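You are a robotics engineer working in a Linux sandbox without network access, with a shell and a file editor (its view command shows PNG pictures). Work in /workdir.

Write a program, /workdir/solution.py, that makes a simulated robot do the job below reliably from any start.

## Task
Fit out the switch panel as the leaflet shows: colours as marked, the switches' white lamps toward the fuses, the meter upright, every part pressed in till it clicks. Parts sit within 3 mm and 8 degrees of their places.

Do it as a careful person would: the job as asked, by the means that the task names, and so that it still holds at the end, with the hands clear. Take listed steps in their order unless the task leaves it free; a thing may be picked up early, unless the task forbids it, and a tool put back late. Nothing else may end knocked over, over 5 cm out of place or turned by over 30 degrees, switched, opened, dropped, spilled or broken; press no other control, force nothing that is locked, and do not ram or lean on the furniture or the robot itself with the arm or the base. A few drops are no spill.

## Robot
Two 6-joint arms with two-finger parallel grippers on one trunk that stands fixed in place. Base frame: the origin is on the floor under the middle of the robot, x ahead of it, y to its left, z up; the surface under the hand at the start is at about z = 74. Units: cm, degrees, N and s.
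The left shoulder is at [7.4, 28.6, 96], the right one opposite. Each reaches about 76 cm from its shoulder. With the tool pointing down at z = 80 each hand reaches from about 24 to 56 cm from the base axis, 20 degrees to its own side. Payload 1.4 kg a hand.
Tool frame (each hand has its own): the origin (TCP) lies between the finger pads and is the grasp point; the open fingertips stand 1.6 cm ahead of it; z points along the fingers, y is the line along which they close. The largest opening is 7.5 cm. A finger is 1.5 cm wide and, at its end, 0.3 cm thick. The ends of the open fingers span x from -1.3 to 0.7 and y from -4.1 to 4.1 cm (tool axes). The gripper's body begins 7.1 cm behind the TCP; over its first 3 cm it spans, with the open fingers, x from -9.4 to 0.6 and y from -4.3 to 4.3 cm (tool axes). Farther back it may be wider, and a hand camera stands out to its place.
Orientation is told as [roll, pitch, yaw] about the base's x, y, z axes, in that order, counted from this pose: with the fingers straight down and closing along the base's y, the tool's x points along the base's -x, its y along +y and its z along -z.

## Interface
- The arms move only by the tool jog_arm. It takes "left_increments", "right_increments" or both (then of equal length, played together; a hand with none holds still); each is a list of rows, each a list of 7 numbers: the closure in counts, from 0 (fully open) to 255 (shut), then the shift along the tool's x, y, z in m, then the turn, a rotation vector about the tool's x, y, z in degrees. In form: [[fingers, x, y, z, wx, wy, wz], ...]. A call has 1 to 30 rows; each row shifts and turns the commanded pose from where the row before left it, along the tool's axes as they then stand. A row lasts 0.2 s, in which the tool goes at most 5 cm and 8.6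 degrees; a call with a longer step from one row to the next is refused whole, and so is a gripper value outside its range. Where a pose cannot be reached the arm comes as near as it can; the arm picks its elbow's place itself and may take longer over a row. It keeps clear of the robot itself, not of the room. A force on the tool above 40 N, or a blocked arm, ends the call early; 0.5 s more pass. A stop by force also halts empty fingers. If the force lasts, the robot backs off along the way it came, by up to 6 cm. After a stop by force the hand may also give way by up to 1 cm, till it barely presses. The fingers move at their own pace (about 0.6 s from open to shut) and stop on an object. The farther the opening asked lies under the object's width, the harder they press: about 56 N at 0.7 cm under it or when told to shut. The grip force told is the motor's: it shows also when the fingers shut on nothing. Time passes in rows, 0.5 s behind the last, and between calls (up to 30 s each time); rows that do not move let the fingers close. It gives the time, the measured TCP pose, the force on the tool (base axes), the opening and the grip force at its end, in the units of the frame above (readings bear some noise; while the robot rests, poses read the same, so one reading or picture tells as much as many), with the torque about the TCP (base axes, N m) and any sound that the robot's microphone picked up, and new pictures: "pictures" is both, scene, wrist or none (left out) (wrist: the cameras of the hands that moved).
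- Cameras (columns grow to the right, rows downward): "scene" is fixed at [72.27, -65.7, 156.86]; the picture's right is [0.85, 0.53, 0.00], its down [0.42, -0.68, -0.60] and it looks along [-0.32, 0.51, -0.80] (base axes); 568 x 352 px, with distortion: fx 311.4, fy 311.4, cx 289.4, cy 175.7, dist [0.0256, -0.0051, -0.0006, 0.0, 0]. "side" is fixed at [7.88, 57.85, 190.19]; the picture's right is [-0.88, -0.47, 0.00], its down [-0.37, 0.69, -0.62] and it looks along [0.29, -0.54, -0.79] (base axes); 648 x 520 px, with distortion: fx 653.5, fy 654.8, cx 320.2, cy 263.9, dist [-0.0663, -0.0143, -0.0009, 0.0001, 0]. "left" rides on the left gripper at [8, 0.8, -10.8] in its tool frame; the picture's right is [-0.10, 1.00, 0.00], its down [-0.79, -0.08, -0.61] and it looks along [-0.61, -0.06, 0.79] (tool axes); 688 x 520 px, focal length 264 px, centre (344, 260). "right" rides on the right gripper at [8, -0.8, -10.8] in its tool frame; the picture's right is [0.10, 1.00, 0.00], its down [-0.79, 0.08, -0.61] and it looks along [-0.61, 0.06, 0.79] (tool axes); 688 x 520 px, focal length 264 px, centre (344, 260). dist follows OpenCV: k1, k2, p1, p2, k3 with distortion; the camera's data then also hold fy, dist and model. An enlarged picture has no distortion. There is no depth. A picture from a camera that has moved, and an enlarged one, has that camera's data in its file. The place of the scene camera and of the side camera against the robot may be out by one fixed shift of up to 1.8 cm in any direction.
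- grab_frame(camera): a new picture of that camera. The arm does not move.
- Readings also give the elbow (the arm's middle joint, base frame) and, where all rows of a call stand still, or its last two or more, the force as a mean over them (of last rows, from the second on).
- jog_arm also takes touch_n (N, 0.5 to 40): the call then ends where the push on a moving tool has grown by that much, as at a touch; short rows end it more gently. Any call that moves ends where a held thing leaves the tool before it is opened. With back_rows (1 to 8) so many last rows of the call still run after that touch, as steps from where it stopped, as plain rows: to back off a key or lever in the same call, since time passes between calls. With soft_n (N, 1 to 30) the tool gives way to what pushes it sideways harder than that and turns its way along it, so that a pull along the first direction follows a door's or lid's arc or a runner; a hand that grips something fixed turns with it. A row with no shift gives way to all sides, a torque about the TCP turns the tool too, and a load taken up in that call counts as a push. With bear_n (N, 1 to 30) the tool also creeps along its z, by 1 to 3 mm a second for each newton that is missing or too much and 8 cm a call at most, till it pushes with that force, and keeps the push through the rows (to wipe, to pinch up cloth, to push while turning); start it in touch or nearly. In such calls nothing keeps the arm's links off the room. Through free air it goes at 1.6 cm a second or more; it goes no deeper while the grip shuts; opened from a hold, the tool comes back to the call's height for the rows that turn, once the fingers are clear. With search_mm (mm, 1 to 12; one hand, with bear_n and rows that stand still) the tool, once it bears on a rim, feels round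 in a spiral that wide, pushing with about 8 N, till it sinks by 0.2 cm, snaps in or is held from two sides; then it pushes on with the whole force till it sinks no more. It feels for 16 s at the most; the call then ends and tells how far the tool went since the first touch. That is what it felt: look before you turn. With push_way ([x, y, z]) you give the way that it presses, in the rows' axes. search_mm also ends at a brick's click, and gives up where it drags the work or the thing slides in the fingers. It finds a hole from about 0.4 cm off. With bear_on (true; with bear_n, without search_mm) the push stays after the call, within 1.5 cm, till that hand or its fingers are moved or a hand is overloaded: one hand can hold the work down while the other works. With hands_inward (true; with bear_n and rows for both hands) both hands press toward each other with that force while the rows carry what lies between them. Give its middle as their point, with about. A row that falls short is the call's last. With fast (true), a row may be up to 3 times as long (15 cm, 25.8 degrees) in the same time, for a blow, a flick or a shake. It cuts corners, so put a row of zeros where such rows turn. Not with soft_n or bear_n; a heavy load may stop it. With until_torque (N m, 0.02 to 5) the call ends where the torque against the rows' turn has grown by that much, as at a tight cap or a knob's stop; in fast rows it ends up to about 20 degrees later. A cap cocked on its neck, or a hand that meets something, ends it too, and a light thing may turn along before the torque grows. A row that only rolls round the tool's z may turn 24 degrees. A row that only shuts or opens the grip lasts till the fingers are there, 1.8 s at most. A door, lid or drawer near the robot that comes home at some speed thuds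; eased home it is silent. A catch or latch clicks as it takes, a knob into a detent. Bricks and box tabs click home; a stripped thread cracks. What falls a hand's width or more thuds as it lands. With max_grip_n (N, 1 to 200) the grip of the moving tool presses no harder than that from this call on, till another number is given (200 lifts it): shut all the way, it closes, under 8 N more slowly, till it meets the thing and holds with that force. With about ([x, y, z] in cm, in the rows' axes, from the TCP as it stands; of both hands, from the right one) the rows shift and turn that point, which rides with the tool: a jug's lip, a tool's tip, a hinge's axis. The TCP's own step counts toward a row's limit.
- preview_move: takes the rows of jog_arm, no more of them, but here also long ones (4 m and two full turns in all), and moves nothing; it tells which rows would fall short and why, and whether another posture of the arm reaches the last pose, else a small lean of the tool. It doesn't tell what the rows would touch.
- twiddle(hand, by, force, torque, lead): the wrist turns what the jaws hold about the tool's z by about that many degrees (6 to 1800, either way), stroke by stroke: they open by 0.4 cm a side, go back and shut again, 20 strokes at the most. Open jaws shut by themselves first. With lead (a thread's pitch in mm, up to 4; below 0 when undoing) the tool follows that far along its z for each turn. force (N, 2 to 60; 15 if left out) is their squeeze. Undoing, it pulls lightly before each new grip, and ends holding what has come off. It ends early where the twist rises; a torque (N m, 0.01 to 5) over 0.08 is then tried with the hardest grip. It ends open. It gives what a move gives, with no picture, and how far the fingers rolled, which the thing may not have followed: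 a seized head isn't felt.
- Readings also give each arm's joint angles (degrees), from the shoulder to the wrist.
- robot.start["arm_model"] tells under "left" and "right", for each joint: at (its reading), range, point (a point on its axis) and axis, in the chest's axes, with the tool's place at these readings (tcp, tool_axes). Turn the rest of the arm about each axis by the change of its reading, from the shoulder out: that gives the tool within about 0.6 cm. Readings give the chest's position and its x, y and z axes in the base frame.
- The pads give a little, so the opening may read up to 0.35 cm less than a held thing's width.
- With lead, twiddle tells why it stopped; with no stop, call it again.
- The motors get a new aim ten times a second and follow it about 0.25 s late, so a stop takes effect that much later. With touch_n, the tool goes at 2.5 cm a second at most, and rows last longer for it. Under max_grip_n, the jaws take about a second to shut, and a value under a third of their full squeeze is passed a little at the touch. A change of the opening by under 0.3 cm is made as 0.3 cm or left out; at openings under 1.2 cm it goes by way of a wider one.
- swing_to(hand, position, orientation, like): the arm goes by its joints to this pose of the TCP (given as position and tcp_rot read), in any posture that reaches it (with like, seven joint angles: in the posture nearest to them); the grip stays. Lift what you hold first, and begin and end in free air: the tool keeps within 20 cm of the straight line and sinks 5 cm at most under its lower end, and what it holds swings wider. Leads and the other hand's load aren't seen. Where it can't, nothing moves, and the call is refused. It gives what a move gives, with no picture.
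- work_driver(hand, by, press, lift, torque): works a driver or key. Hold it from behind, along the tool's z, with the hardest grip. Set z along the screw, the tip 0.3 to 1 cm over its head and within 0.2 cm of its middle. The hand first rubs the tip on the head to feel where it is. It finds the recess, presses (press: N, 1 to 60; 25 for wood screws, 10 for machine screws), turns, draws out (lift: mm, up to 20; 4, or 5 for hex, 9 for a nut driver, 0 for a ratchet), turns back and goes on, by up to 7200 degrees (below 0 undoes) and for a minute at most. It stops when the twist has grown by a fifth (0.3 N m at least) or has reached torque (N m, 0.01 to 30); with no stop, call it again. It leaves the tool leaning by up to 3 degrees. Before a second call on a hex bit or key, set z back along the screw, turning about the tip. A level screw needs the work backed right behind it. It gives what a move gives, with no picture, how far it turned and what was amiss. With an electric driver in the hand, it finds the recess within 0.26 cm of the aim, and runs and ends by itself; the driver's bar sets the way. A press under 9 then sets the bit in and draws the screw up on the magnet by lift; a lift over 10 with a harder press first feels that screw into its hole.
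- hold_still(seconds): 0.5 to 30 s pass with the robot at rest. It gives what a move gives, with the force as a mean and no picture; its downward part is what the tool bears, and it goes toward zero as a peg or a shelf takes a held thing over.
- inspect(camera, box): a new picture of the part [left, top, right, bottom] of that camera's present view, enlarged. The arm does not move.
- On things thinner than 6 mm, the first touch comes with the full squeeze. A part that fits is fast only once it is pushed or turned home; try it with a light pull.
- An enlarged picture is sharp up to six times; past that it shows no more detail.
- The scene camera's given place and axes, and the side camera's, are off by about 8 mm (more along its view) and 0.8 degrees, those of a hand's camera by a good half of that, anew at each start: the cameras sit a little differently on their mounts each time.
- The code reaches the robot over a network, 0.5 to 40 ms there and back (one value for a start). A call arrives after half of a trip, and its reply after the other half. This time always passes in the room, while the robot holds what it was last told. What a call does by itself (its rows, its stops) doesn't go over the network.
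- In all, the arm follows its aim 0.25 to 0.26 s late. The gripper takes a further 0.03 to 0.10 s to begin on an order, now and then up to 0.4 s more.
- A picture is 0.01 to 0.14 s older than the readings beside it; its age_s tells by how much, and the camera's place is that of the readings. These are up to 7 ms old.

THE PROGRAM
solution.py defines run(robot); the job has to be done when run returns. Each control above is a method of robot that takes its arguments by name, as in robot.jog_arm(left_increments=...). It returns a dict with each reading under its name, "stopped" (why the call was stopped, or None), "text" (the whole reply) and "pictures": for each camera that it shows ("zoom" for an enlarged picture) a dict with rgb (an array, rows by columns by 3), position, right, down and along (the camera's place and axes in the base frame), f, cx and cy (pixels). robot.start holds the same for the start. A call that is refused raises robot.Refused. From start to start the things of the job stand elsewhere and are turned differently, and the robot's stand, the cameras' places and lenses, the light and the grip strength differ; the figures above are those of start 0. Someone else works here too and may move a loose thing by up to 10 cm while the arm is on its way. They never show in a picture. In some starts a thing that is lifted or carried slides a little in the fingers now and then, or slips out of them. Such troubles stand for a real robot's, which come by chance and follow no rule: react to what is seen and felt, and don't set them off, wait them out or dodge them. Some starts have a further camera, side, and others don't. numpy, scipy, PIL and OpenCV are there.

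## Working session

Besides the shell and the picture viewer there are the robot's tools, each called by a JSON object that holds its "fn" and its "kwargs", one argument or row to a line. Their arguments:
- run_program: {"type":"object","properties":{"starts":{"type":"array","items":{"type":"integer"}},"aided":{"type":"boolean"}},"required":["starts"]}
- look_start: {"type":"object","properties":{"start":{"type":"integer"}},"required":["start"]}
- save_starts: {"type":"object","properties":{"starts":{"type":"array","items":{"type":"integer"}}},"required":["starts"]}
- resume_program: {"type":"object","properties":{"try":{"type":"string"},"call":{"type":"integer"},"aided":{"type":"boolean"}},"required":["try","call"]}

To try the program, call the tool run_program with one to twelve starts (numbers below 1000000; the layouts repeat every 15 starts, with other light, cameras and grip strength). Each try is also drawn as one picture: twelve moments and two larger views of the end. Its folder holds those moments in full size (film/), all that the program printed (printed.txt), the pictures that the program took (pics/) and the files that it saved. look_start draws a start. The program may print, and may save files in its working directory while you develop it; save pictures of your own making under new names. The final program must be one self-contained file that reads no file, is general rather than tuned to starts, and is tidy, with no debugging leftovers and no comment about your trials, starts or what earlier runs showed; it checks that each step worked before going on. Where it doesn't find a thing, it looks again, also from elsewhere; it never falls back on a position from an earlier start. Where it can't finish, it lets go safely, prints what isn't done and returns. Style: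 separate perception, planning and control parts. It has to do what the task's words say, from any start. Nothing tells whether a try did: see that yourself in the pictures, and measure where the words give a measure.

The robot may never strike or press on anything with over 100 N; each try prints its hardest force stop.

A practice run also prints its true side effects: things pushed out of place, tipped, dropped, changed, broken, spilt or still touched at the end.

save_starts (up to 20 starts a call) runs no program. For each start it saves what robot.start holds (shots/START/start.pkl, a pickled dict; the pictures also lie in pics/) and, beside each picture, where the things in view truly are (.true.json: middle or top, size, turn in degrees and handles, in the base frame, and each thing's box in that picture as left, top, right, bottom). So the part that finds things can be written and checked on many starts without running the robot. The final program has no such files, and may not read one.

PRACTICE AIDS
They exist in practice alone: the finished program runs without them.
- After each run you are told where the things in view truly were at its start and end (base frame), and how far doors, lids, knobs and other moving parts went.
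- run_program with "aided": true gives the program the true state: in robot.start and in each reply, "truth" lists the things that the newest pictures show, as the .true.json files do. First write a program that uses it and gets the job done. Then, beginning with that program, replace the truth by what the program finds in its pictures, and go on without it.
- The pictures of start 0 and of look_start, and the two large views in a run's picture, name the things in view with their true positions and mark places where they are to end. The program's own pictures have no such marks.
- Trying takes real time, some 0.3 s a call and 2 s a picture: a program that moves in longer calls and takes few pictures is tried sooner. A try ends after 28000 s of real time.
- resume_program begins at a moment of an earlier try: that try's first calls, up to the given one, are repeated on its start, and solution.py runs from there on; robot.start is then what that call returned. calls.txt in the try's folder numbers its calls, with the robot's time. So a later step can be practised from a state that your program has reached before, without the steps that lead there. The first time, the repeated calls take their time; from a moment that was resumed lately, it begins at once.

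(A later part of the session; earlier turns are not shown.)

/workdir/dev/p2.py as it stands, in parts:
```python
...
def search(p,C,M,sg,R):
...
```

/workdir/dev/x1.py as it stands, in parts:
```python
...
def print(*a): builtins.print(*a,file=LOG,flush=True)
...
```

View /workdir/v/a.png

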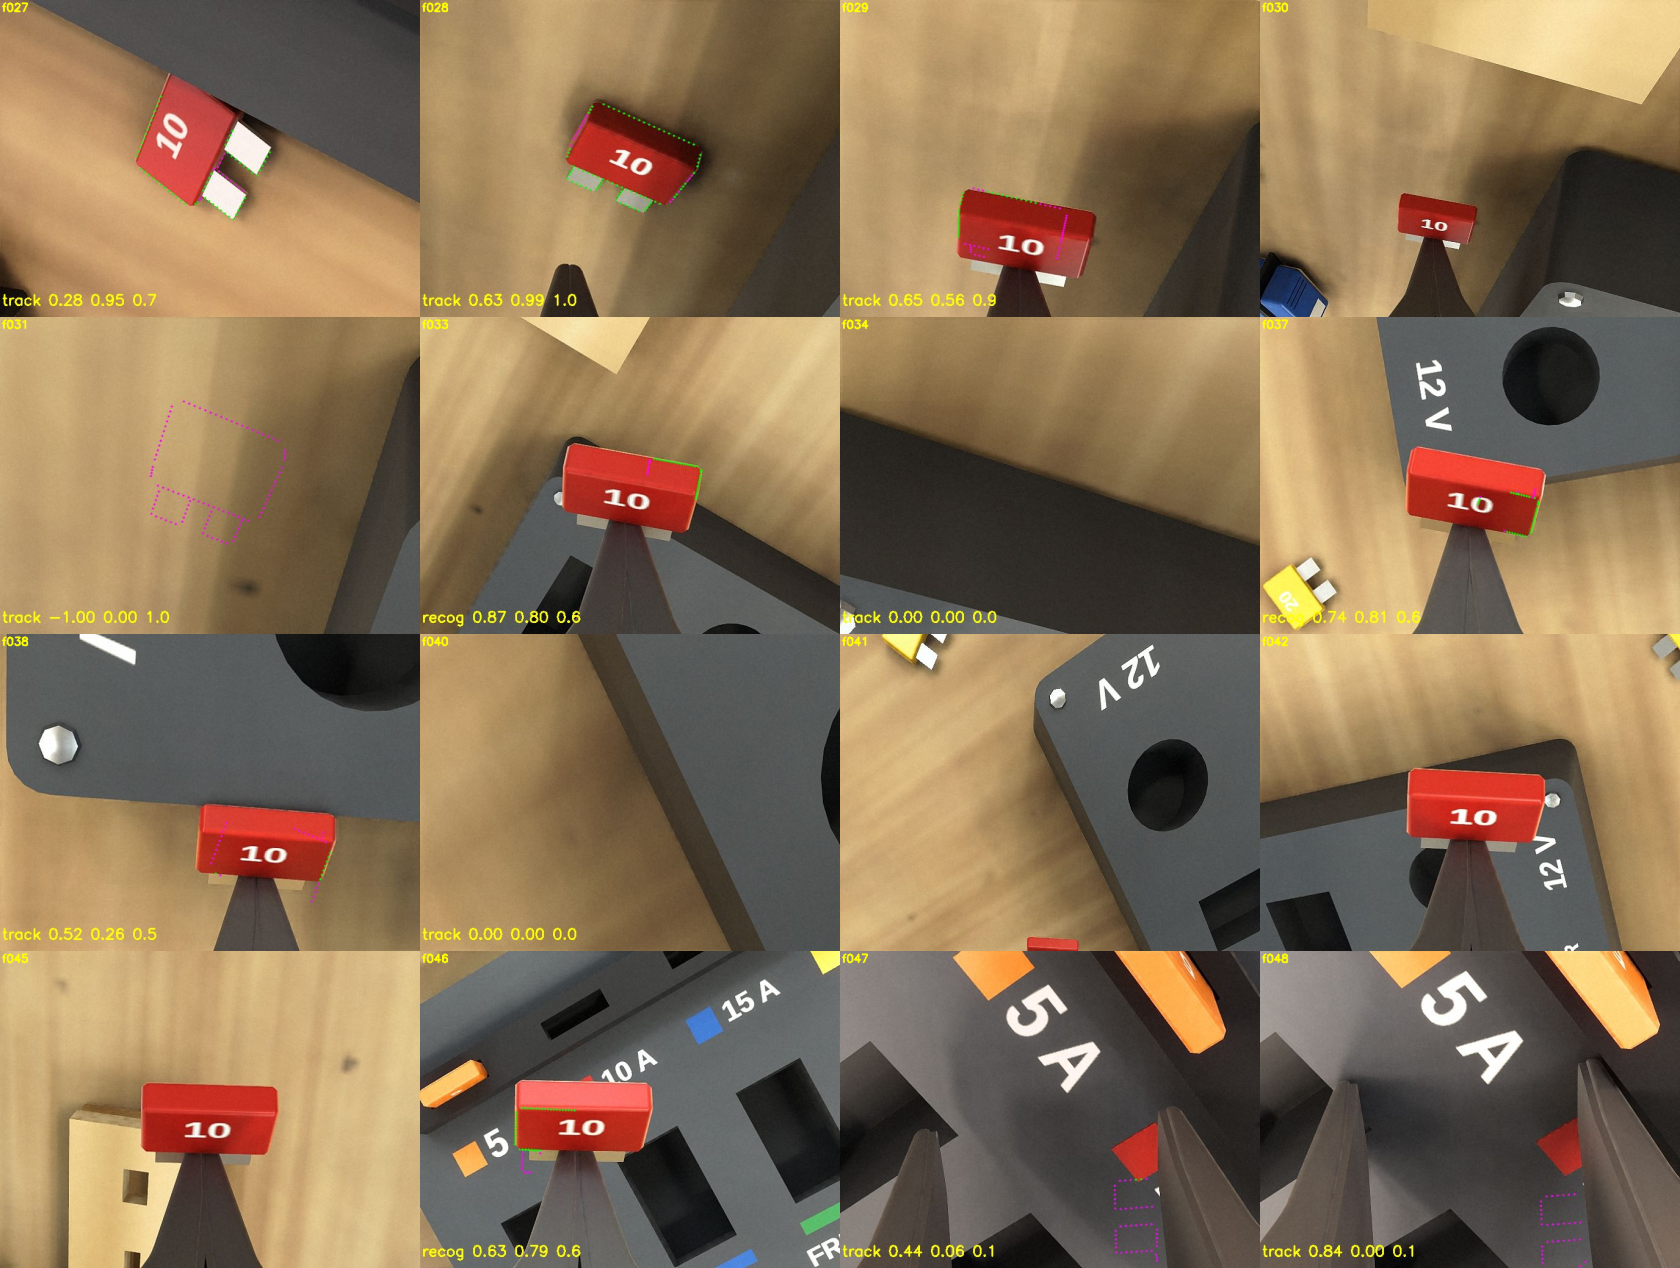

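View /workdir/v/b.png

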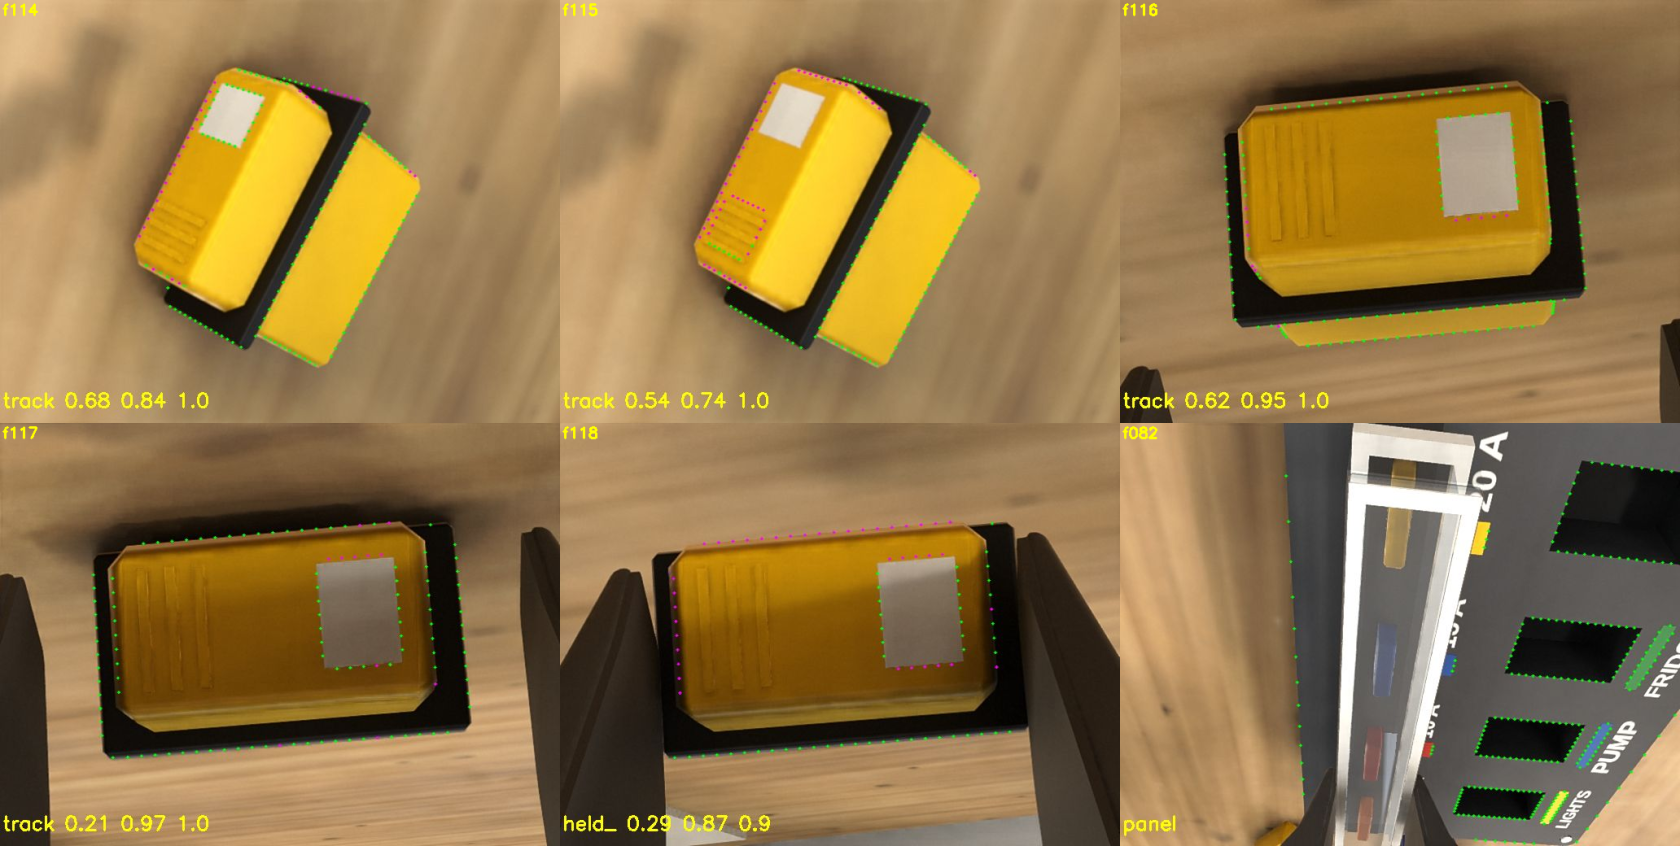

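```bash
cd /workdir; cat src/d_catalogue.py src/g2_grasps.py src/g4_touches.py
```

```text
# The panel's frame: origin in the middle of its face, x along it, y toward the fuses, z up.
# A part's frame: origin in the middle of the end that goes in first, axes as the panel's.

TABLE = 74.0
PANEL_HEIGHT = 3.8
RAIL_HEIGHT = 0.95
COLUMNS = (-10.5, -6.5, -2.5, 1.5)
SWITCH_COLOURS = ("yellow", "blue", "green", "red")
FUSE_COLOURS = ("orange", "red", "blue", "yellow")
SWITCH_ROW, FUSE_ROW = -2.0, 4.0
COVER_AT, METER_AT, OUTLET_AT, KEY_AT = (-4.5, FUSE_ROW), (8.8, 3.6), (10.6, -2.0), (5.8, -2.0)


def panel_shape():
    arc = np.radians(np.arange(0, 91, 30))
    outline = [0.57 * np.c_[np.cos(arc + k * np.pi / 2), np.sin(arc + k * np.pi / 2)]
               + np.multiply(signs, [12.92, 6.22])
               for k, signs in enumerate([(1, 1), (-1, 1), (-1, -1), (1, -1)])]
    prisms = [Prism("black", np.concatenate(outline), 0.18 - PANEL_HEIGHT, 0),
              block("hole", 15.4, 1.4, 0, RAIL_HEIGHT, COVER_AT),
              block("hole", 1.245, 0.845, 0, 0, KEY_AT), block("hole", 4.445, 2.445, 0, 0, METER_AT),
              disc("hole", 2.845, 0, 0, OUTLET_AT)]
    for x, switch, fuse in zip(COLUMNS, SWITCH_COLOURS, FUSE_COLOURS):
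        prisms += [block("hole", 2.045, 3.645, 0, 0, (x, SWITCH_ROW)),
                   block("hole", 1.945, 0.545, RAIL_HEIGHT, RAIL_HEIGHT, (x, FUSE_ROW)),
                   block(switch, 2.43, 0.43, 0.02, 0.02, (x, -4.6)),
                   block(fuse, 0.84, 0.84, 0.02, 0.02, (x - 0.9, 2.0))]
    return Shape(prisms, spacing=0.25)


def fuse_shape(colour):
    blades = [block("metal", 0.53, 0.05, 0, 0.675, (x, 0)) for x in (-0.465, 0.465)]
    return Shape([block(colour, 1.88, 0.51, 0.675, 1.9, bevel=0.06)] + blades, spacing=0.09)


def switch_shape(colour):
    return Shape([block(colour, 2.0, 3.58, 0, 2.0, bevel=0.11),
                  block("black", 2.4, 4.2, 1.98, 2.31, bevel=0.1),
                  block(colour, 1.95, 3.36, 2.3, 3.5, bevel=0.2),
                  block("white", 1.17, 0.83, 3.51, 3.51, (0, 0.93))])


def meter_shape():
    scale = [block(colour, 1.24, 0.45, 2.83, 2.83, (x, 0.65))
             for colour, x in (("red", -1.24), ("yellow", 0), ("green", 1.24))]
    return Shape([block("black", 4.4, 2.4, 0, 1.8, bevel=0.11),
                  block("black", 5.0, 3.0, 1.8, 2.8, bevel=0.12),
                  block("white", 4.45, 2.44, 2.82, 2.82)] + scale)


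PANEL = panel_shape()
COVER = Shape(frame("white", 16.08, 2.13, 0.29, 0, 0.45) + frame("white", 16.0, 2.05, 0.28, 2.35, 2.38))
OUTLET = Shape([disc("black", 2.8, 0, 1.94, bevel=0.1), disc("black", 3.6, 1.94, 3.0),
                disc("metal", 2.39, 3.0, 3.0), disc("black", 1.95, 3.01, 3.01)])
KEY = Shape([block("red", 2.95, 0.66, 1.92, 3.79, bevel=0.17), disc("red", 2.0, 1.6, 1.92),
             block("red", 1.17, 0.77, 0, 1.6, bevel=0.08)])
WOODEN_BLOCK = Shape([block("timber", 19.0, 5.0, 0, 1.7), block("hole", 1.3, 0.9, 1.7, 1.7, (7, 0))]
                     + [block("hole", 2.0, 0.6, 1.7, 1.7, (x, 0)) for x in (-7, -3.5, 0, 3.5)], 0.25)

LEAFLET = Shape([Prism("white", [[-9.65, 0], [9.65, 0], [0, 26.5]], -21, 21)], spacing=0.8)


class Kind:
    """A part: its shape, how it may lie, and where and how it goes into the panel.

    rests are the directions that may point down; on the first few, steady, it may be set down.
    jaws are its axes along which it can be gripped, and turns the turns that leave it alike.
    It starts to go in at the height mouth, is home depth lower, and its fit is plug wide.
    """

    def __init__(self, name, shape, at, mouth, depth, plug, rests, steady, jaws, turns=(0, 180),
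                 solids=None, squeeze=30, over=False, hollow=0.0, bite=0.0):
        self.name, self.shape, self.colour = name, shape, shape.prisms[0].colour
        self.colours = {self.colour, "white"} if name == "volt meter" else {self.colour}
        self.mouth, self.depth, self.plug = shift([*at, mouth]), depth, np.array(plug)
        self.seat = self.mouth @ shift(-depth * EZ)
        self.rests = [rest_pose(shape, down) for down in rests]
        self.steady = self.rests[:steady]
        self.jaws, self.turns = jaws, turn(EZ, np.array(turns))
        self.marked = len(turns) == 1
        self.clear = shape is COVER
        self.flat = np.min(shape.high - shape.low) < 1
        self.solids, self.squeeze = solids or shape.solids, squeeze
        self.over = over        # it goes over a rail instead of into a hole
        self.hollow = hollow    # the gap that the fingertips leave when they press on its top
        self.bite = bite        # a slender part is pressed home in a grip that covers this much of it
        vertices = np.concatenate([solid.vertices for solid in self.solids])
        self.hull, self.corners = hull_planes(vertices), vertices[ConvexHull(vertices).vertices]
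        self.skin = np.r_[self.corners, shape.core[::len(shape.core) // 40]]


def foot_of(kind, T):
    """The height of a part's lowest point."""
    return apply(T, kind.corners)[..., 2].min(axis=-1)


FUSES = [Kind(colour + " fuse", fuse_shape(colour), (x, FUSE_ROW), RAIL_HEIGHT, 0.92, (1.9, 0.5),
              [EY, EX, EZ], 1, (EX, EY, EZ), solids=[block(colour, 1.88, 0.51, 0, 1.9)], bite=0.6)
         for colour, x in zip(FUSE_COLOURS, COLUMNS)]
FUSE_COVER = Kind("fuse cover", COVER, COVER_AT, RAIL_HEIGHT, RAIL_HEIGHT, (15.4, 1.4),
                  [-EZ, EY, EZ], 2, (EY, EZ), solids=[block("white", 16.0, 2.06, 0, 2.38)],
                  squeeze=15, over=True)
SWITCHES = [Kind(colour + " switch", switch_shape(colour), (x, SWITCH_ROW), 0, 1.98, (2.0, 3.6),
                 [-EZ, (1, 0, -0.1), (-1, 0, -0.1), (0, 1, -0.15), (0, -1, -0.15), EZ], 3,
                 (EX, EY, EZ), turns=(0,)) for colour, x in zip(SWITCH_COLOURS, COLUMNS)]
VOLT_METER = Kind("volt meter", meter_shape(), METER_AT, 0, 1.8, (4.4, 2.4),
                  [-EZ, (0, 1, -0.15), (0, -1, -0.15), (1, 0, -0.15), (-1, 0, -0.15), EZ], 3,
                  (EX, EY, EZ), turns=(0,))
POWER_OUTLET = Kind("power outlet", OUTLET, OUTLET_AT, 0, 1.94, (2.8, 2.8),
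                    [-EZ, (0, 1, -0.2), EZ], 2, (EX,), turns=range(0, 360, 20), hollow=2.5)
MASTER_KEY = Kind("master key", KEY, KEY_AT, 0, 1.6, (1.2, 0.8),
                  [(0, 1, 0.35), (0, 1, -0.35), EX, EZ, -EZ], 1, (EX, EY), squeeze=60, bite=1.2)
PARTS = [*FUSES, FUSE_COVER, *SWITCHES, VOLT_METER, POWER_OUTLET, MASTER_KEY]   # the leaflet's order


@functools.lru_cache(maxsize=None)
def panel_with(kinds):
    """The panel's shape with these parts pressed home; the clear cover and its contents left out."""
    filled = [kind.seat[:2, 3] for kind in kinds]
    shown = [kind for kind in kinds if FUSE_COVER not in kinds or kind not in [*FUSES, FUSE_COVER]]
    bare = [prism for prism in PANEL.prisms
            if not any(np.allclose(prism.outline.mean(axis=0), at, atol=0.1) for at in filled)]
    parts = [prism.moved(kind.seat[:3, 3]) for kind in shown for prism in kind.shape.prisms]
    return Shape(bare + parts, spacing=0.25)


# The hand, in the tool's frame. A finger's outline as x, z, and its thickness at each z.
FINGER_OUTLINE = np.array([[0.6, -7.1], [0.6, 1.58], [-0.48, 1.58], [-1.65, 0], [-3.3, -2], [-5, -4],
                           [-9.4, -5.6], [-9.4, -7.1]])
FINGER_THICKNESS = ([-7.1, -5.5, -3.5, -1.5, 0, 1.58], [2.35, 2.35, 1.45, 0.75, 0.42, 0.28])
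PALM = corners([-9.4, -4.6, -10.1], [0.6, 4.6, -5.6])
TIP = np.array([0.06, 0, 1.58])
FINGERTIP_CORNERS = corners([-0.48, -0.28, 1.58], [0.6, 0.28, 1.58])       # of the shut hand
WIDEST = 7.5


def finger_points(outline, opening):
    """Points on the inner and outer faces of the two fingers."""
    x, z = outline.T
    thickness = np.interp(z, *FINGER_THICKNESS)
    return [np.concatenate([np.c_[x, side * (opening / 2 + share * thickness), z] for share in (0, 1)])
            for side in (-1, 1)]


def hand_blinds(tool, opening):
    """The fingers and the palm as convex bodies."""
    tips = finger_points(np.r_[FINGER_OUTLINE[1:6], [[0.6, -4]]], opening)
    roots = finger_points(np.r_[FINGER_OUTLINE[[0, 5, 6, 7]], [[0.6, -4]]], opening)
    return [moved_planes(tool, hull_planes(points)) for points in tips + roots + [PALM]]


def dense_outline():
    points = []
    for start, end in zip(FINGER_OUTLINE[:-1], FINGER_OUTLINE[1:]):
        share = 0.0
        while share < 1:
            points.append(start + share * (end - start))
            share += np.interp(points[-1][1], [-5, 0], [1.6, 0.45]) / np.linalg.norm(end - start)
    return np.array(points + [[-0.3, 0.5], [-0.8, -0.7], [-1.3, -2], [-2, -3.5]])


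def doubted(balls):
    """Balls that allow for more doubt the farther they lie from the fingertips."""
    distance = np.linalg.norm((balls[:, :3] - TIP)[:, ::2], axis=1)
    return np.c_[balls[:, :3], balls[:, 3] + 0.04 * np.maximum(distance - 0.6, 0)]


FINGER_BALLS = doubted(np.array([[*point, 0] for points in finger_points(dense_outline(), 0)
                                 for point in points]))
HAND_BALLS = doubted(np.array(
    [[x, y, -8.6, 1.7] for x in (-8.2, -5.7, -3.2, -0.7) for y in (-3.4, -1.1, 1.1, 3.4)]
    + [[-4.4, 0, z, 3.3] for z in (-12, -14.5, -17, -19.5)]
    + [[x, 0, -12.3, 1.0] for x in (0, 2, 4, 6)]
    + [[*point, 0.3] for point in apply(pose(rot(-37.6 * EY), [8.7, 0, -11.8]),
                                        corners([-1, -1.9, -1], [1, 1.9, 1]))]))
LINK_BALLS = {1: [[0, 0, z, 4.5] for z in (8, 14, 20, 26)],
              2: [[x, 0, 6, 4.2] for x in (0, 6, 12, 18, 24.5)],
              3: [[3.5, 0, 0, 4], [7.4, 0, 0, 3.8], [7.4, 0, 4, 3.6], [7.4, 0, 7, 3.6]]}


def hand_balls(opening):
    """The hand as points with radii, at one opening or at each of several."""
    sides = np.r_[np.repeat([-0.5, 0.5], len(FINGER_BALLS) // 2), np.zeros(len(HAND_BALLS))]
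    return np.r_[FINGER_BALLS, HAND_BALLS] + np.multiply.outer(opening, np.outer(sides, [0, 1, 0, 0]))


def carried(T, balls):
    balls = np.asarray(balls, float)
    points = apply(T, balls[..., :3])
    return np.concatenate([points, np.broadcast_to(balls[..., 3:], points.shape[:-1] + (1,))], -1)


def link_balls(frames):
    return np.concatenate([carried(frames[link], balls) for link, balls in LINK_BALLS.items()], -2)
# =============================================================================================
# Planning: grasps
# =============================================================================================

PAD = Prism("black", [[0.6, -0.3], [0.6, 1.58], [-0.48, 1.58], [-1.87, -0.3]], 0, 1).planes[:4]
JAW_ROOM = 0.6          # how far each finger stands off a part before it is gripped
HELD = turn(EX, -3) @ shift(-0.75 * EZ)     # a part's pose in its hole by the time it is let go


def profile(kind, axis):
    """Cells that cover the part as seen along an axis, and where it begins and ends at each."""
    shape = kind.shape
    lines = [[0.0] if along else np.linspace(low, high, 2 * int(max((high - low) / 0.13, 12)) + 1)[1::2]
             for along, low, high in zip(axis, shape.low, shape.high)]
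    cells = np.array(list(itertools.product(*lines)))
    low, high = (side * 1e4 * (1 - np.min([ray_entry(solid.planes, side * 1e4 * axis, cells)
                                           for solid in kind.solids], axis=0)) for side in (-1, 1))
    area = np.prod([line[1] - line[0] for line in lines if len(line) > 1])
    inside = np.isfinite(low)
    return cells[inside], low[inside], high[inside], area


def pinches(kind, axis):
    """For each way of turning the hand about the axis: tool poses on the part, widths and flaws."""
    cells, low, high, area = profile(kind, axis)
    lines = [[0.0] if along else np.linspace(first - 0.3, last + 0.3, 15)
             for along, first, last in zip(axis, kind.shape.low, kind.shape.high)]
    tips = np.array(list(itertools.product(*lines)))
    for side, angle in itertools.product((1, -1), np.arange(0, 360, 6 if kind.shape.radius > 2.7 else 3)):
        R = rot(angle * axis) @ align(EY, side * axis)
        normals = R[:, ::2] @ PAD[:, :2].T
        outside = ((cells @ normals).T[:, None].astype(np.float32)
                   - (tips @ normals - PAD[:, :2] @ TIP[::2] - PAD[:, 3]).T[..., None].astype(np.float32)
                   ).max(axis=0)
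        width = np.where(outside < 0.25, high - low, 0).max(axis=1)
        touched = (outside < -0.06) & (high - low > width[:, None] - 0.03)
        count = touched.sum(axis=1)
        good = count * area > 0.1
        touched, count = touched[good], count[good, None]
        middle = touched @ (cells + np.outer(low + high, axis) / 2) / count
        poses = pose(R, tips[good] + np.outer(middle @ axis, axis) - R @ TIP)
        flaws = (1.5 * ramp(np.sqrt(count[:, 0] * area), 0.9, 0.3)
                 + 0.1 * np.linalg.norm(middle - kind.shape.centre, axis=1))
        for stretch in np.unique(np.round(middle[:, 0] / 5)):
            chosen = np.round(middle[:, 0] / 5) == stretch
            yield poses[chosen], width[good][chosen], flaws[chosen]


class Grasps:
    """The useful grasps of a kind of part: the tool's pose on it, the width, the opening, a cost."""

    known = {}

    def __init__(self, kind):
        floors = np.array([T[2] for T in kind.rests + [shift(PANEL_HEIGHT * EZ) @ kind.mouth @ HELD,
                                                      shift(-0.25 * EZ) @ HELD]])
        pairs = [(i, j) for i in range(len(kind.rests)) for j in [*range(len(kind.steady)), -1]]
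        rows = []
        for axis in kind.jaws:
            opening = (kind.shape.high - kind.shape.low) @ axis + 2 * JAW_ROOM
            balls = hand_balls(opening)
            for poses, widths, flaws in pinches(kind, axis):
                placed = carried(poses, balls)
                heights = placed[..., :3] @ floors[:, :3].T + floors[:, 3] - placed[..., 3:]
                heights[:, np.linalg.norm(balls[:, :3] - TIP, axis=1) > 6, -1] = np.inf
                heights = heights.min(axis=1)
                costs = np.where(heights > 0.02, cramped(heights), np.inf)
                costs[:, -1] += costs[:, -2]
                totals = np.array([flaws + costs[:, i] + costs[:, j] for i, j in pairs])
                for k in set(totals.argmin(axis=1)[np.isfinite(totals.min(axis=1))]):
                    rows.append((poses[k], widths[k], opening, flaws[k]))
        self.poses, self.widths, self.openings, self.costs = map(np.array, zip(*rows))

    @classmethod
    def of(cls, kind):
        key = kind.shape.vertices.tobytes()
        if key not in cls.known:
            cls.known[key] = cls(kind)
        return cls.known[key]


def cramped(gap):
    """The cost of leaving only this gap."""
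    return np.maximum(0.4 - gap, 0) + 4 * np.maximum(-gap, 0)


class AskewGrasps:
    """Like Grasps, but at random angles to a part as it lies: enough to fetch it from a bad place."""

    def __init__(self, kind, start, usable):
        random = np.random.default_rng(0)
        inside = random.uniform(kind.shape.low, kind.shape.high, (1200, 3))
        speck = np.prod(kind.shape.high - kind.shape.low) / len(inside)
        inside = apply(start, inside[np.any([depth_in(solid.planes, inside) > 0 for solid in kind.solids], axis=0)])
        cant = np.interp(np.ptp(inside[:, 2]), [0.5, 2.4], [3, 18])
        yaws, cants, leans = random.uniform([0, -cant, -54], [360, cant, 38], (60000, 3)).T
        tools = (shift(random.choice(inside, len(yaws))) @ turn(EZ, yaws) @ turn(EX, cants) @ turn(EY, -leans)
                 @ pose(TOOL_DOWN) @ shift(0.6 * EZ - TIP))
        across = np.abs(tools[:, :3, 1] @ start[:3, :3])
        spans = (kind.shape.high - kind.shape.low)[across.argmax(axis=1)]
        skews = np.degrees(np.arccos(across.max(axis=1))) / (50 if kind.flat else 38)
        kept = np.nonzero((spans < 5.5) & (skews < 1) & usable(tools))[0][:4000]
        tools, spans, skews = tools[kept], spans[kept], skews[kept]

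        def between(grown):
            local = apply(inv(tools), inside)
            covered = (local[..., ::2] @ PAD[:3, :2].T + PAD[:3, 3]).max(axis=-1) < grown
            return (covered, np.where(covered, local[..., 1], 9).min(axis=1),
                    np.where(covered, local[..., 1], -9).max(axis=1))

        _, low, high = between(0.4)
        openings = np.clip(high - low + 2 * JAW_ROOM, 0, WIDEST)
        tools = tools @ shift(np.outer(low + high, EY) / 2)
        lowest = carried(tools, hand_balls(openings)) @ [0, 0, 1, -1] - foot_of(kind, start)
        tools = shift(np.outer(np.maximum(0.08 - lowest.min(axis=-1), 0), EZ)) @ tools
        covered, low, high = between(-0.08)
        areas = covered.sum(axis=1) * speck / spans
        middles = covered @ inside / np.maximum(covered.sum(axis=1), 1)[:, None]
        offs = np.linalg.norm((middles - apply(start, kind.shape.centre))[:, :2], axis=1) / kind.shape.radius
        costs = 1.5 * ramp(np.sqrt(areas), 0.9, 0.3) + 2 * skews ** 2 + 1.5 * offs
        good = (areas > 0.15) & (high - low > 0.75 * spans) & (high - low < openings - JAW_ROOM)
        self.poses, self.widths = inv(start) @ tools[good], spans[good]
        self.openings, self.costs = openings[good], costs[good]
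# =============================================================================================
# Planning: pressing and dragging with the shut fingers
# =============================================================================================

STIFFNESS = np.radians([80, 80, 80, 10, 10, 10.0])       # N m a degree, of each joint's motor
MOST_BEND, MOST_BEND_IN_ALL = 9.0, 11.8                 # degrees; more counts as a blocked arm


class Touch:
    """A hand, the point that its fingertips touch, and the tool's pose from there.

    A drag has a way to go; a press has the strength that the arm can keep up in this stance.
    """

    def __init__(self, hand, point, stance, opening=0.0, way=None, strength=None, cost=0.0):
        self.hand, self.point, self.stance, self.opening = hand, point, stance, opening
        self.way, self.strength, self.cost = way, strength, cost


def stances(count, steepest, rolled):
    """Random poses of the hand in which its fingertips bear on the origin; level unless rolled."""
    yaws, leans, rolls = np.random.default_rng(0).uniform(0, [360, steepest, 360], (count, 3)).T
    rolls = rolls if rolled else 180 * (rolls > 180)
    R = (turn(EZ, yaws) @ turn(EY, leans) @ turn(EZ, rolls) @ pose(TOOL_DOWN))[:, :3, :3]
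    weights = np.exp(-(R[:, 2] @ (FINGERTIP_CORNERS - TIP).T) / 0.06)
    lowest = weights @ FINGERTIP_CORNERS / weights.sum(axis=1, keepdims=True)
    return pose(R) @ shift(-lowest if rolled else -(lowest + TIP) / 2)


def torques(chain, q, point, force):
    """The joints' torques for a force with which the tool pushes at a point."""
    return np.asarray(force, float) @ jacobian(chain.frames(q), point)[..., 3:, :] / 100


def top_of(kind, T):
    """Where a finger from above meets the part, over the middle of its main body."""
    middle = apply(T, kind.solids[0].vertices.mean(axis=0))
    share = min(ray_entry(moved_planes(T, solid.planes), middle + 10 * EZ, middle[None])[0]
                for solid in kind.solids)
    return middle + 10 * (1 - share) * EZ


def gripping_stances(panel, bite):
    """Poses of the hand in which its jaws, closing along the panel, reach so far below the origin."""
    R = (pose(panel[:3, :3]) @ turn(EX, np.arange(-36, 43, 1.5))[:, None] @ turn(EZ, np.array([90, 270]))
         @ pose(TOOL_DOWN)).reshape(-1, 4, 4) @ shift(bite / 2 * EZ - TIP)
    return shift(np.outer(-bite - apply(R, FINGERTIP_CORNERS)[..., 2].min(axis=1), EZ)) @ R


def pressing_touch(chains, scene, kind):
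    """The way to press a part home in which the arm is strongest and least apt to slip, or None."""
    point, bodies = top_of(kind, scene.panel @ scene.fitted[kind]), scene.bodies(without=kind)
    if kind.bite:
        choices, opening = gripping_stances(scene.panel, kind.bite), np.ptp(kind.corners[:, 0]) + 2 * JAW_ROOM
    else:
        choices, opening = stances(4000, 42, rolled=False), kind.hollow
    along = np.abs(choices[:, :3, 0] @ scene.panel[:3, 0]) * (kind.plug[1] < 1.5)
    best, lowest = None, np.inf
    for chain in chains:
        q = chain.joints_for(shift(point) @ choices)
        bends = np.abs(torques(chain, q, point, -EZ)) / STIFFNESS
        strengths = np.minimum(MOST_BEND / bends.max(axis=1), MOST_BEND_IN_ALL / np.linalg.norm(bends, axis=1))
        costs = np.where(joint_margin(q) > 4, 150 / strengths + along ** 2, np.inf)
        kept = np.argsort(costs)[:300]
        costs = costs[kept] + sum(tool_costs(chain, bodies, shift(place) @ choices[kept], np.full(len(kept), opening), 4)
                                  for place in (point + EZ, top_of(kind, scene.panel @ kind.seat))) / 2
        if costs.min() < lowest:
            k, lowest = kept[costs.argmin()], costs.min()
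            best = Touch(chain.hand, point, choices[k], opening, strength=min(strengths[k], 30))
    return best


def dragging_touch(chains, scene, kind, doubts=()):
    """A way to drag a part over the table by its top toward where it can be gripped, or None."""
    start, bodies = scene.loose[kind], scene.bodies(without=kind)
    if foot_of(kind, start) > TABLE + 0.7:
        return None
    point, feet = top_of(kind, start), np.array([chain.base[:3, 3] for chain in chains])
    ways = np.array([[0, 0, 0]] + [length * rot(angle * EZ) @ EX for length in (2.5, 5, 8, 12, 17)
                                   for angle in range(0, 360, 15)])
    rim = np.c_[apply(start, kind.corners), np.zeros(len(kind.corners))]
    gaps = gap_to(bodies, carried(shift(np.linspace(0, ways, 20)), rim))
    ways = ways[np.all(gaps >= np.minimum(0.8, gaps[0] - 0.05), axis=0) & (point[0] + ways[:, 0] > min(point[0] - 1, 30))]
    grasps = AskewGrasps(kind, start, lambda tools: np.arange(len(tools)) < 1500)
    picks = np.concatenate([pick_costs(chain, bodies, kind, grasps, shift(ways) @ start) for chain in chains], axis=1)
    distances = np.linalg.norm((point + ways)[:, None, :2] - feet[:, :2], axis=2).min(axis=1)
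    costs = (np.minimum(np.sort(picks, axis=1)[:, :4].T, 9 + 0.2 * np.maximum(distances - 58, 0)).mean(axis=0)
             + 0.06 * np.linalg.norm(ways, axis=1))
    tippiness = 2 * (point[2] - TABLE) / np.sort(kind.shape.high - kind.shape.low)[1]
    choices, options, touches = stances(12000, 66, rolled=True), [], []
    for chain in chains:
        tools = shift(point) @ choices
        first = (tool_costs(chain, bodies, tools, np.zeros(len(tools)), margin=1)
                 + blind_costs(chain, bodies, tools, point) + doubt_costs(chain, kind, doubts, inv(start) @ tools))
        usable = np.argsort(first)[:min(np.isfinite(first).sum(), 600)]
        options.append((chain, usable[::len(usable) // 100 + 1], first))
    for k in np.argsort(costs):
        if costs[k] > costs[0] - 0.5 or touches and costs[k] + tippiness + 4 * CARRY_COST + 2 > touches[0].cost:
            break
        path = shift(point + np.linspace(0, ways[k], int(np.linalg.norm(ways[k]) / 2) + 2))
        for chain, usable, first in options:
            tools = (path[:, None] @ choices[usable]).reshape(-1, 4, 4)
            along = tool_costs(chain, bodies, tools, np.zeros(len(tools)), margin=1).reshape(len(path), -1)
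            risks = np.maximum(along.max(axis=0), first[usable])
            touches += [Touch(chain.hand, point, choices[n], way=ways[k], cost=risk + costs[k] + tippiness + 4 * CARRY_COST)
                        for n, risk in zip(usable, risks) if np.isfinite(risk)]
        touches = sorted(touches, key=lambda touch: touch.cost)[:1]
    return cheapest(touches)


def next_move(chains, scene, kind, doubts=(), staged=False):
    """The least risky carry or drag that takes a loose part on toward its place, or None."""
    best = next_transfer(chains, scene, kind, doubts, staged)
    for plan, least_cost in ((fetching_transfer, 4.5), (dragging_touch, 7.5)):
        if cost_of(best) > least_cost:
            best = cheapest([best, plan(chains, scene, kind, doubts)])
    return best


def neighbours(scene, kind):
    """The other loose parts that lie close to this one, the nearest first."""
    skin = np.c_[apply(scene.loose[kind], kind.skin), np.zeros(len(kind.skin))]
    gaps = {other: gap_to([Body(T, other.hull, other.corners)], skin, far=16)
            for other, T in scene.loose.items() if other is not kind}
    return sorted((other for other in gaps if gaps[other] < 16), key=gaps.get)


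def in_the_way(chains, scene, kind, cost):
    """A neighbour that is worth moving first, as the part is so costly to take; or None."""
    movable = [other for other in neighbours(scene, kind)[:3]
               if cost_of(next_move(chains, scene, other, staged=True)) < cost]
    for count in range(len(movable)):
        if cost_of(next_move(chains, scene.without(movable[:count + 1]), kind)) < cost - 2:
            return movable[count]
    return None


def shut_in(chains, scene, kind):
    """Whether a loose part lies so close to the panel that the parts before it would bar the way to it."""
    if kind not in scene.loose:
        return False
    x, y, _ = apply(inv(scene.panel) @ scene.loose[kind], kind.shape.centre)
    if abs(x) > 24 or y < -9:
        return False
    later = cost_of(next_move(chains, scene.by_turn_of(kind), kind))
    return later > 4.5 and later > cost_of(next_move(chains, scene, kind, staged=True)) + 1
```

```bash
cd /workdir && cat > dev/picks.py <<'E'
import sys,re,glob
for f in sorted(sum([glob.glob(f'runs/{r}_start*/log.txt') for r in sys.argv[1:]],[])):
    L=open(f).read().split('\n');cur=None
    for i,l in enumerate(L):
        m=re.search(r'carry (.*?) (fit|turn|fetch|\w+) c([\d.]+) (\w+) w([\d.]+) (lean\S+).*tip(.*)',l)
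        if m: cur=m
        m=re.search(r'picked open([\d.]+) vs plan (.*)',l)
        if m and cur:
            d=float(m[1])-float(cur[5])
            nxt=[x for x in L[i+1:i+8] if 'left the tool' in x or 'Setback' in x]
            if abs(d)>.25 or nxt: print(f[5:16],cur[1],cur[2],cur[5],m[1],cur[6],cur[7],m[2],nxt[0][:70] if nxt else '')
E
python3 dev/picks.py 027 028 | cut -c1-230; grep -c "picked open" runs/028*/log.txt | tr '\n' ' '
```

```text
027_start17 red switch turn 3.36 4.08 lean42>42 [0.43 0.   2.92] [ 0.22  3.03 -0.19 -0.06  0.01 -0.05] 
027_start18 yellow switch turn 3.36 4.07 lean42>42 [-0.43  0.    2.92] [ 0.85 -0.77  0.41  0.05  0.08  0.36]    TEXT ['stopped in row 8 (right hand): the held thing left the tool;
027_start19 fuse cover fetch 2.13 2.12 lean8>8 [-0.31  0.07  1.39] [-7.45 -0.2   4.41  0.02 -0.14 -0.11] Setback: the fuse cover is not where it was
027_start19 yellow switch fit 3.36 3.76 lean21>21 [0.43 0.   2.63] [ 2.51 -0.55  0.48 -0.03  0.21  0.08] 
027_start20 red switch turn 3.58 4.11 lean27>27 [0.   0.   1.16] [ 0.22 -1.78 -0.14  0.12 -0.01  0.02] 
027_start21 master key fit 2.95 2.90 lean38>72 [0.   0.   2.84] [ 0.27 -1.63  0.2  -0.01  0.02  0.03] Setback: the master key sits badly in the hand
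027_start21 master key fit 2.95 2.90 lean38>72 [0.   0.   2.84] [ 1.11 -0.5   0.48 -0.02  0.04  0.02] Setback: the master key sits badly in the hand
027_start21 master key fit 2.95 2.90 lean38>72 [0.   0.   2.84] [ 1.01 -0.42  0.52 -0.03  0.04  0.04] Setback: the master key sits badly in the hand
027_start23 blue switch turn 3.36 4.10 lean54>30 [0.21 0.   2.63] [ 0.27  0.62 -0.18 -0.03 -0.   -0.12] 
027_start26 master key turn 1.20 1.84 lean1>1 [0.   0.74 0.64] [ 0.64 -0.86  1.3   0.11  0.04 -0.16] 
027_start27 red switch turn 3.36 4.07 lean42>42 [-0.43  0.    2.92] [-0.09 -1.79  0.16  0.19  0.07  0.44] 
028_start28 fuse cover turn 2.06 2.10 lean36>36 [0.   0.   0.76] [ 0.08 -0.32 -0.07 -0.13 -0.01 -0.12]    TEXT ['heard: thud', 'stopped in row 30 (left hand): the held thing
028_start29 yellow switch turn 3.36 3.74 lean42>42 [-0.43  0.    2.92] [-1.43  3.01 -1.21  0.18 -0.24  0.12] 
028_start30 red switch turn 3.36 4.09 lean39>45 [-0.43  0.    2.92] [1.1  0.53 0.02 0.4  0.04 0.31] 
028_start33 yellow switch turn 3.36 4.10 lean39>45 [-0.43  0.    2.92] [ 0.03  0.27  0.    0.04  0.01 -0.09] 
028_start33 blue switch turn 3.36 3.74 lean42>42 [-0.43  0.    2.92] [-0.66 -0.95 -0.85 -0.   -0.17  0.23] 
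028_start38 yellow switch turn 3.36 4.08 lean39>45 [-0.43  0.    2.92] [ 0.01  0.24 -0.    0.08  0.   -0.07]    TEXT ['heard: thud, thud', 'stopped in row 30 (left hand): the held
028_start38 blue switch turn 3.36 4.11 lean42>42 [-0.43  0.    2.92] [ 0.8  -1.47  0.7   0.14  0.14  0.1 ] 
028_start39 green switch turn 3.36 4.07 lean42>42 [-0.43  0.    2.92] [ 0.17  0.09  0.07  0.01  0.03 -0.17] 
runs/028_start28/log.txt:25 runs/028_start29/log.txt:22 runs/028_start30/log.txt:27 runs/028_start31/log.txt:25 runs/028_start32/log.txt:22 runs/028_start33/log.txt:24 runs/028_start34/log.txt:28 runs/028_start35/log.txt:23 runs/028_start36/log.txt:22 runs/028_start37/log.txt:18 runs/028_start38/log.txt:23 runs/028_start39/log.txt:22 
```

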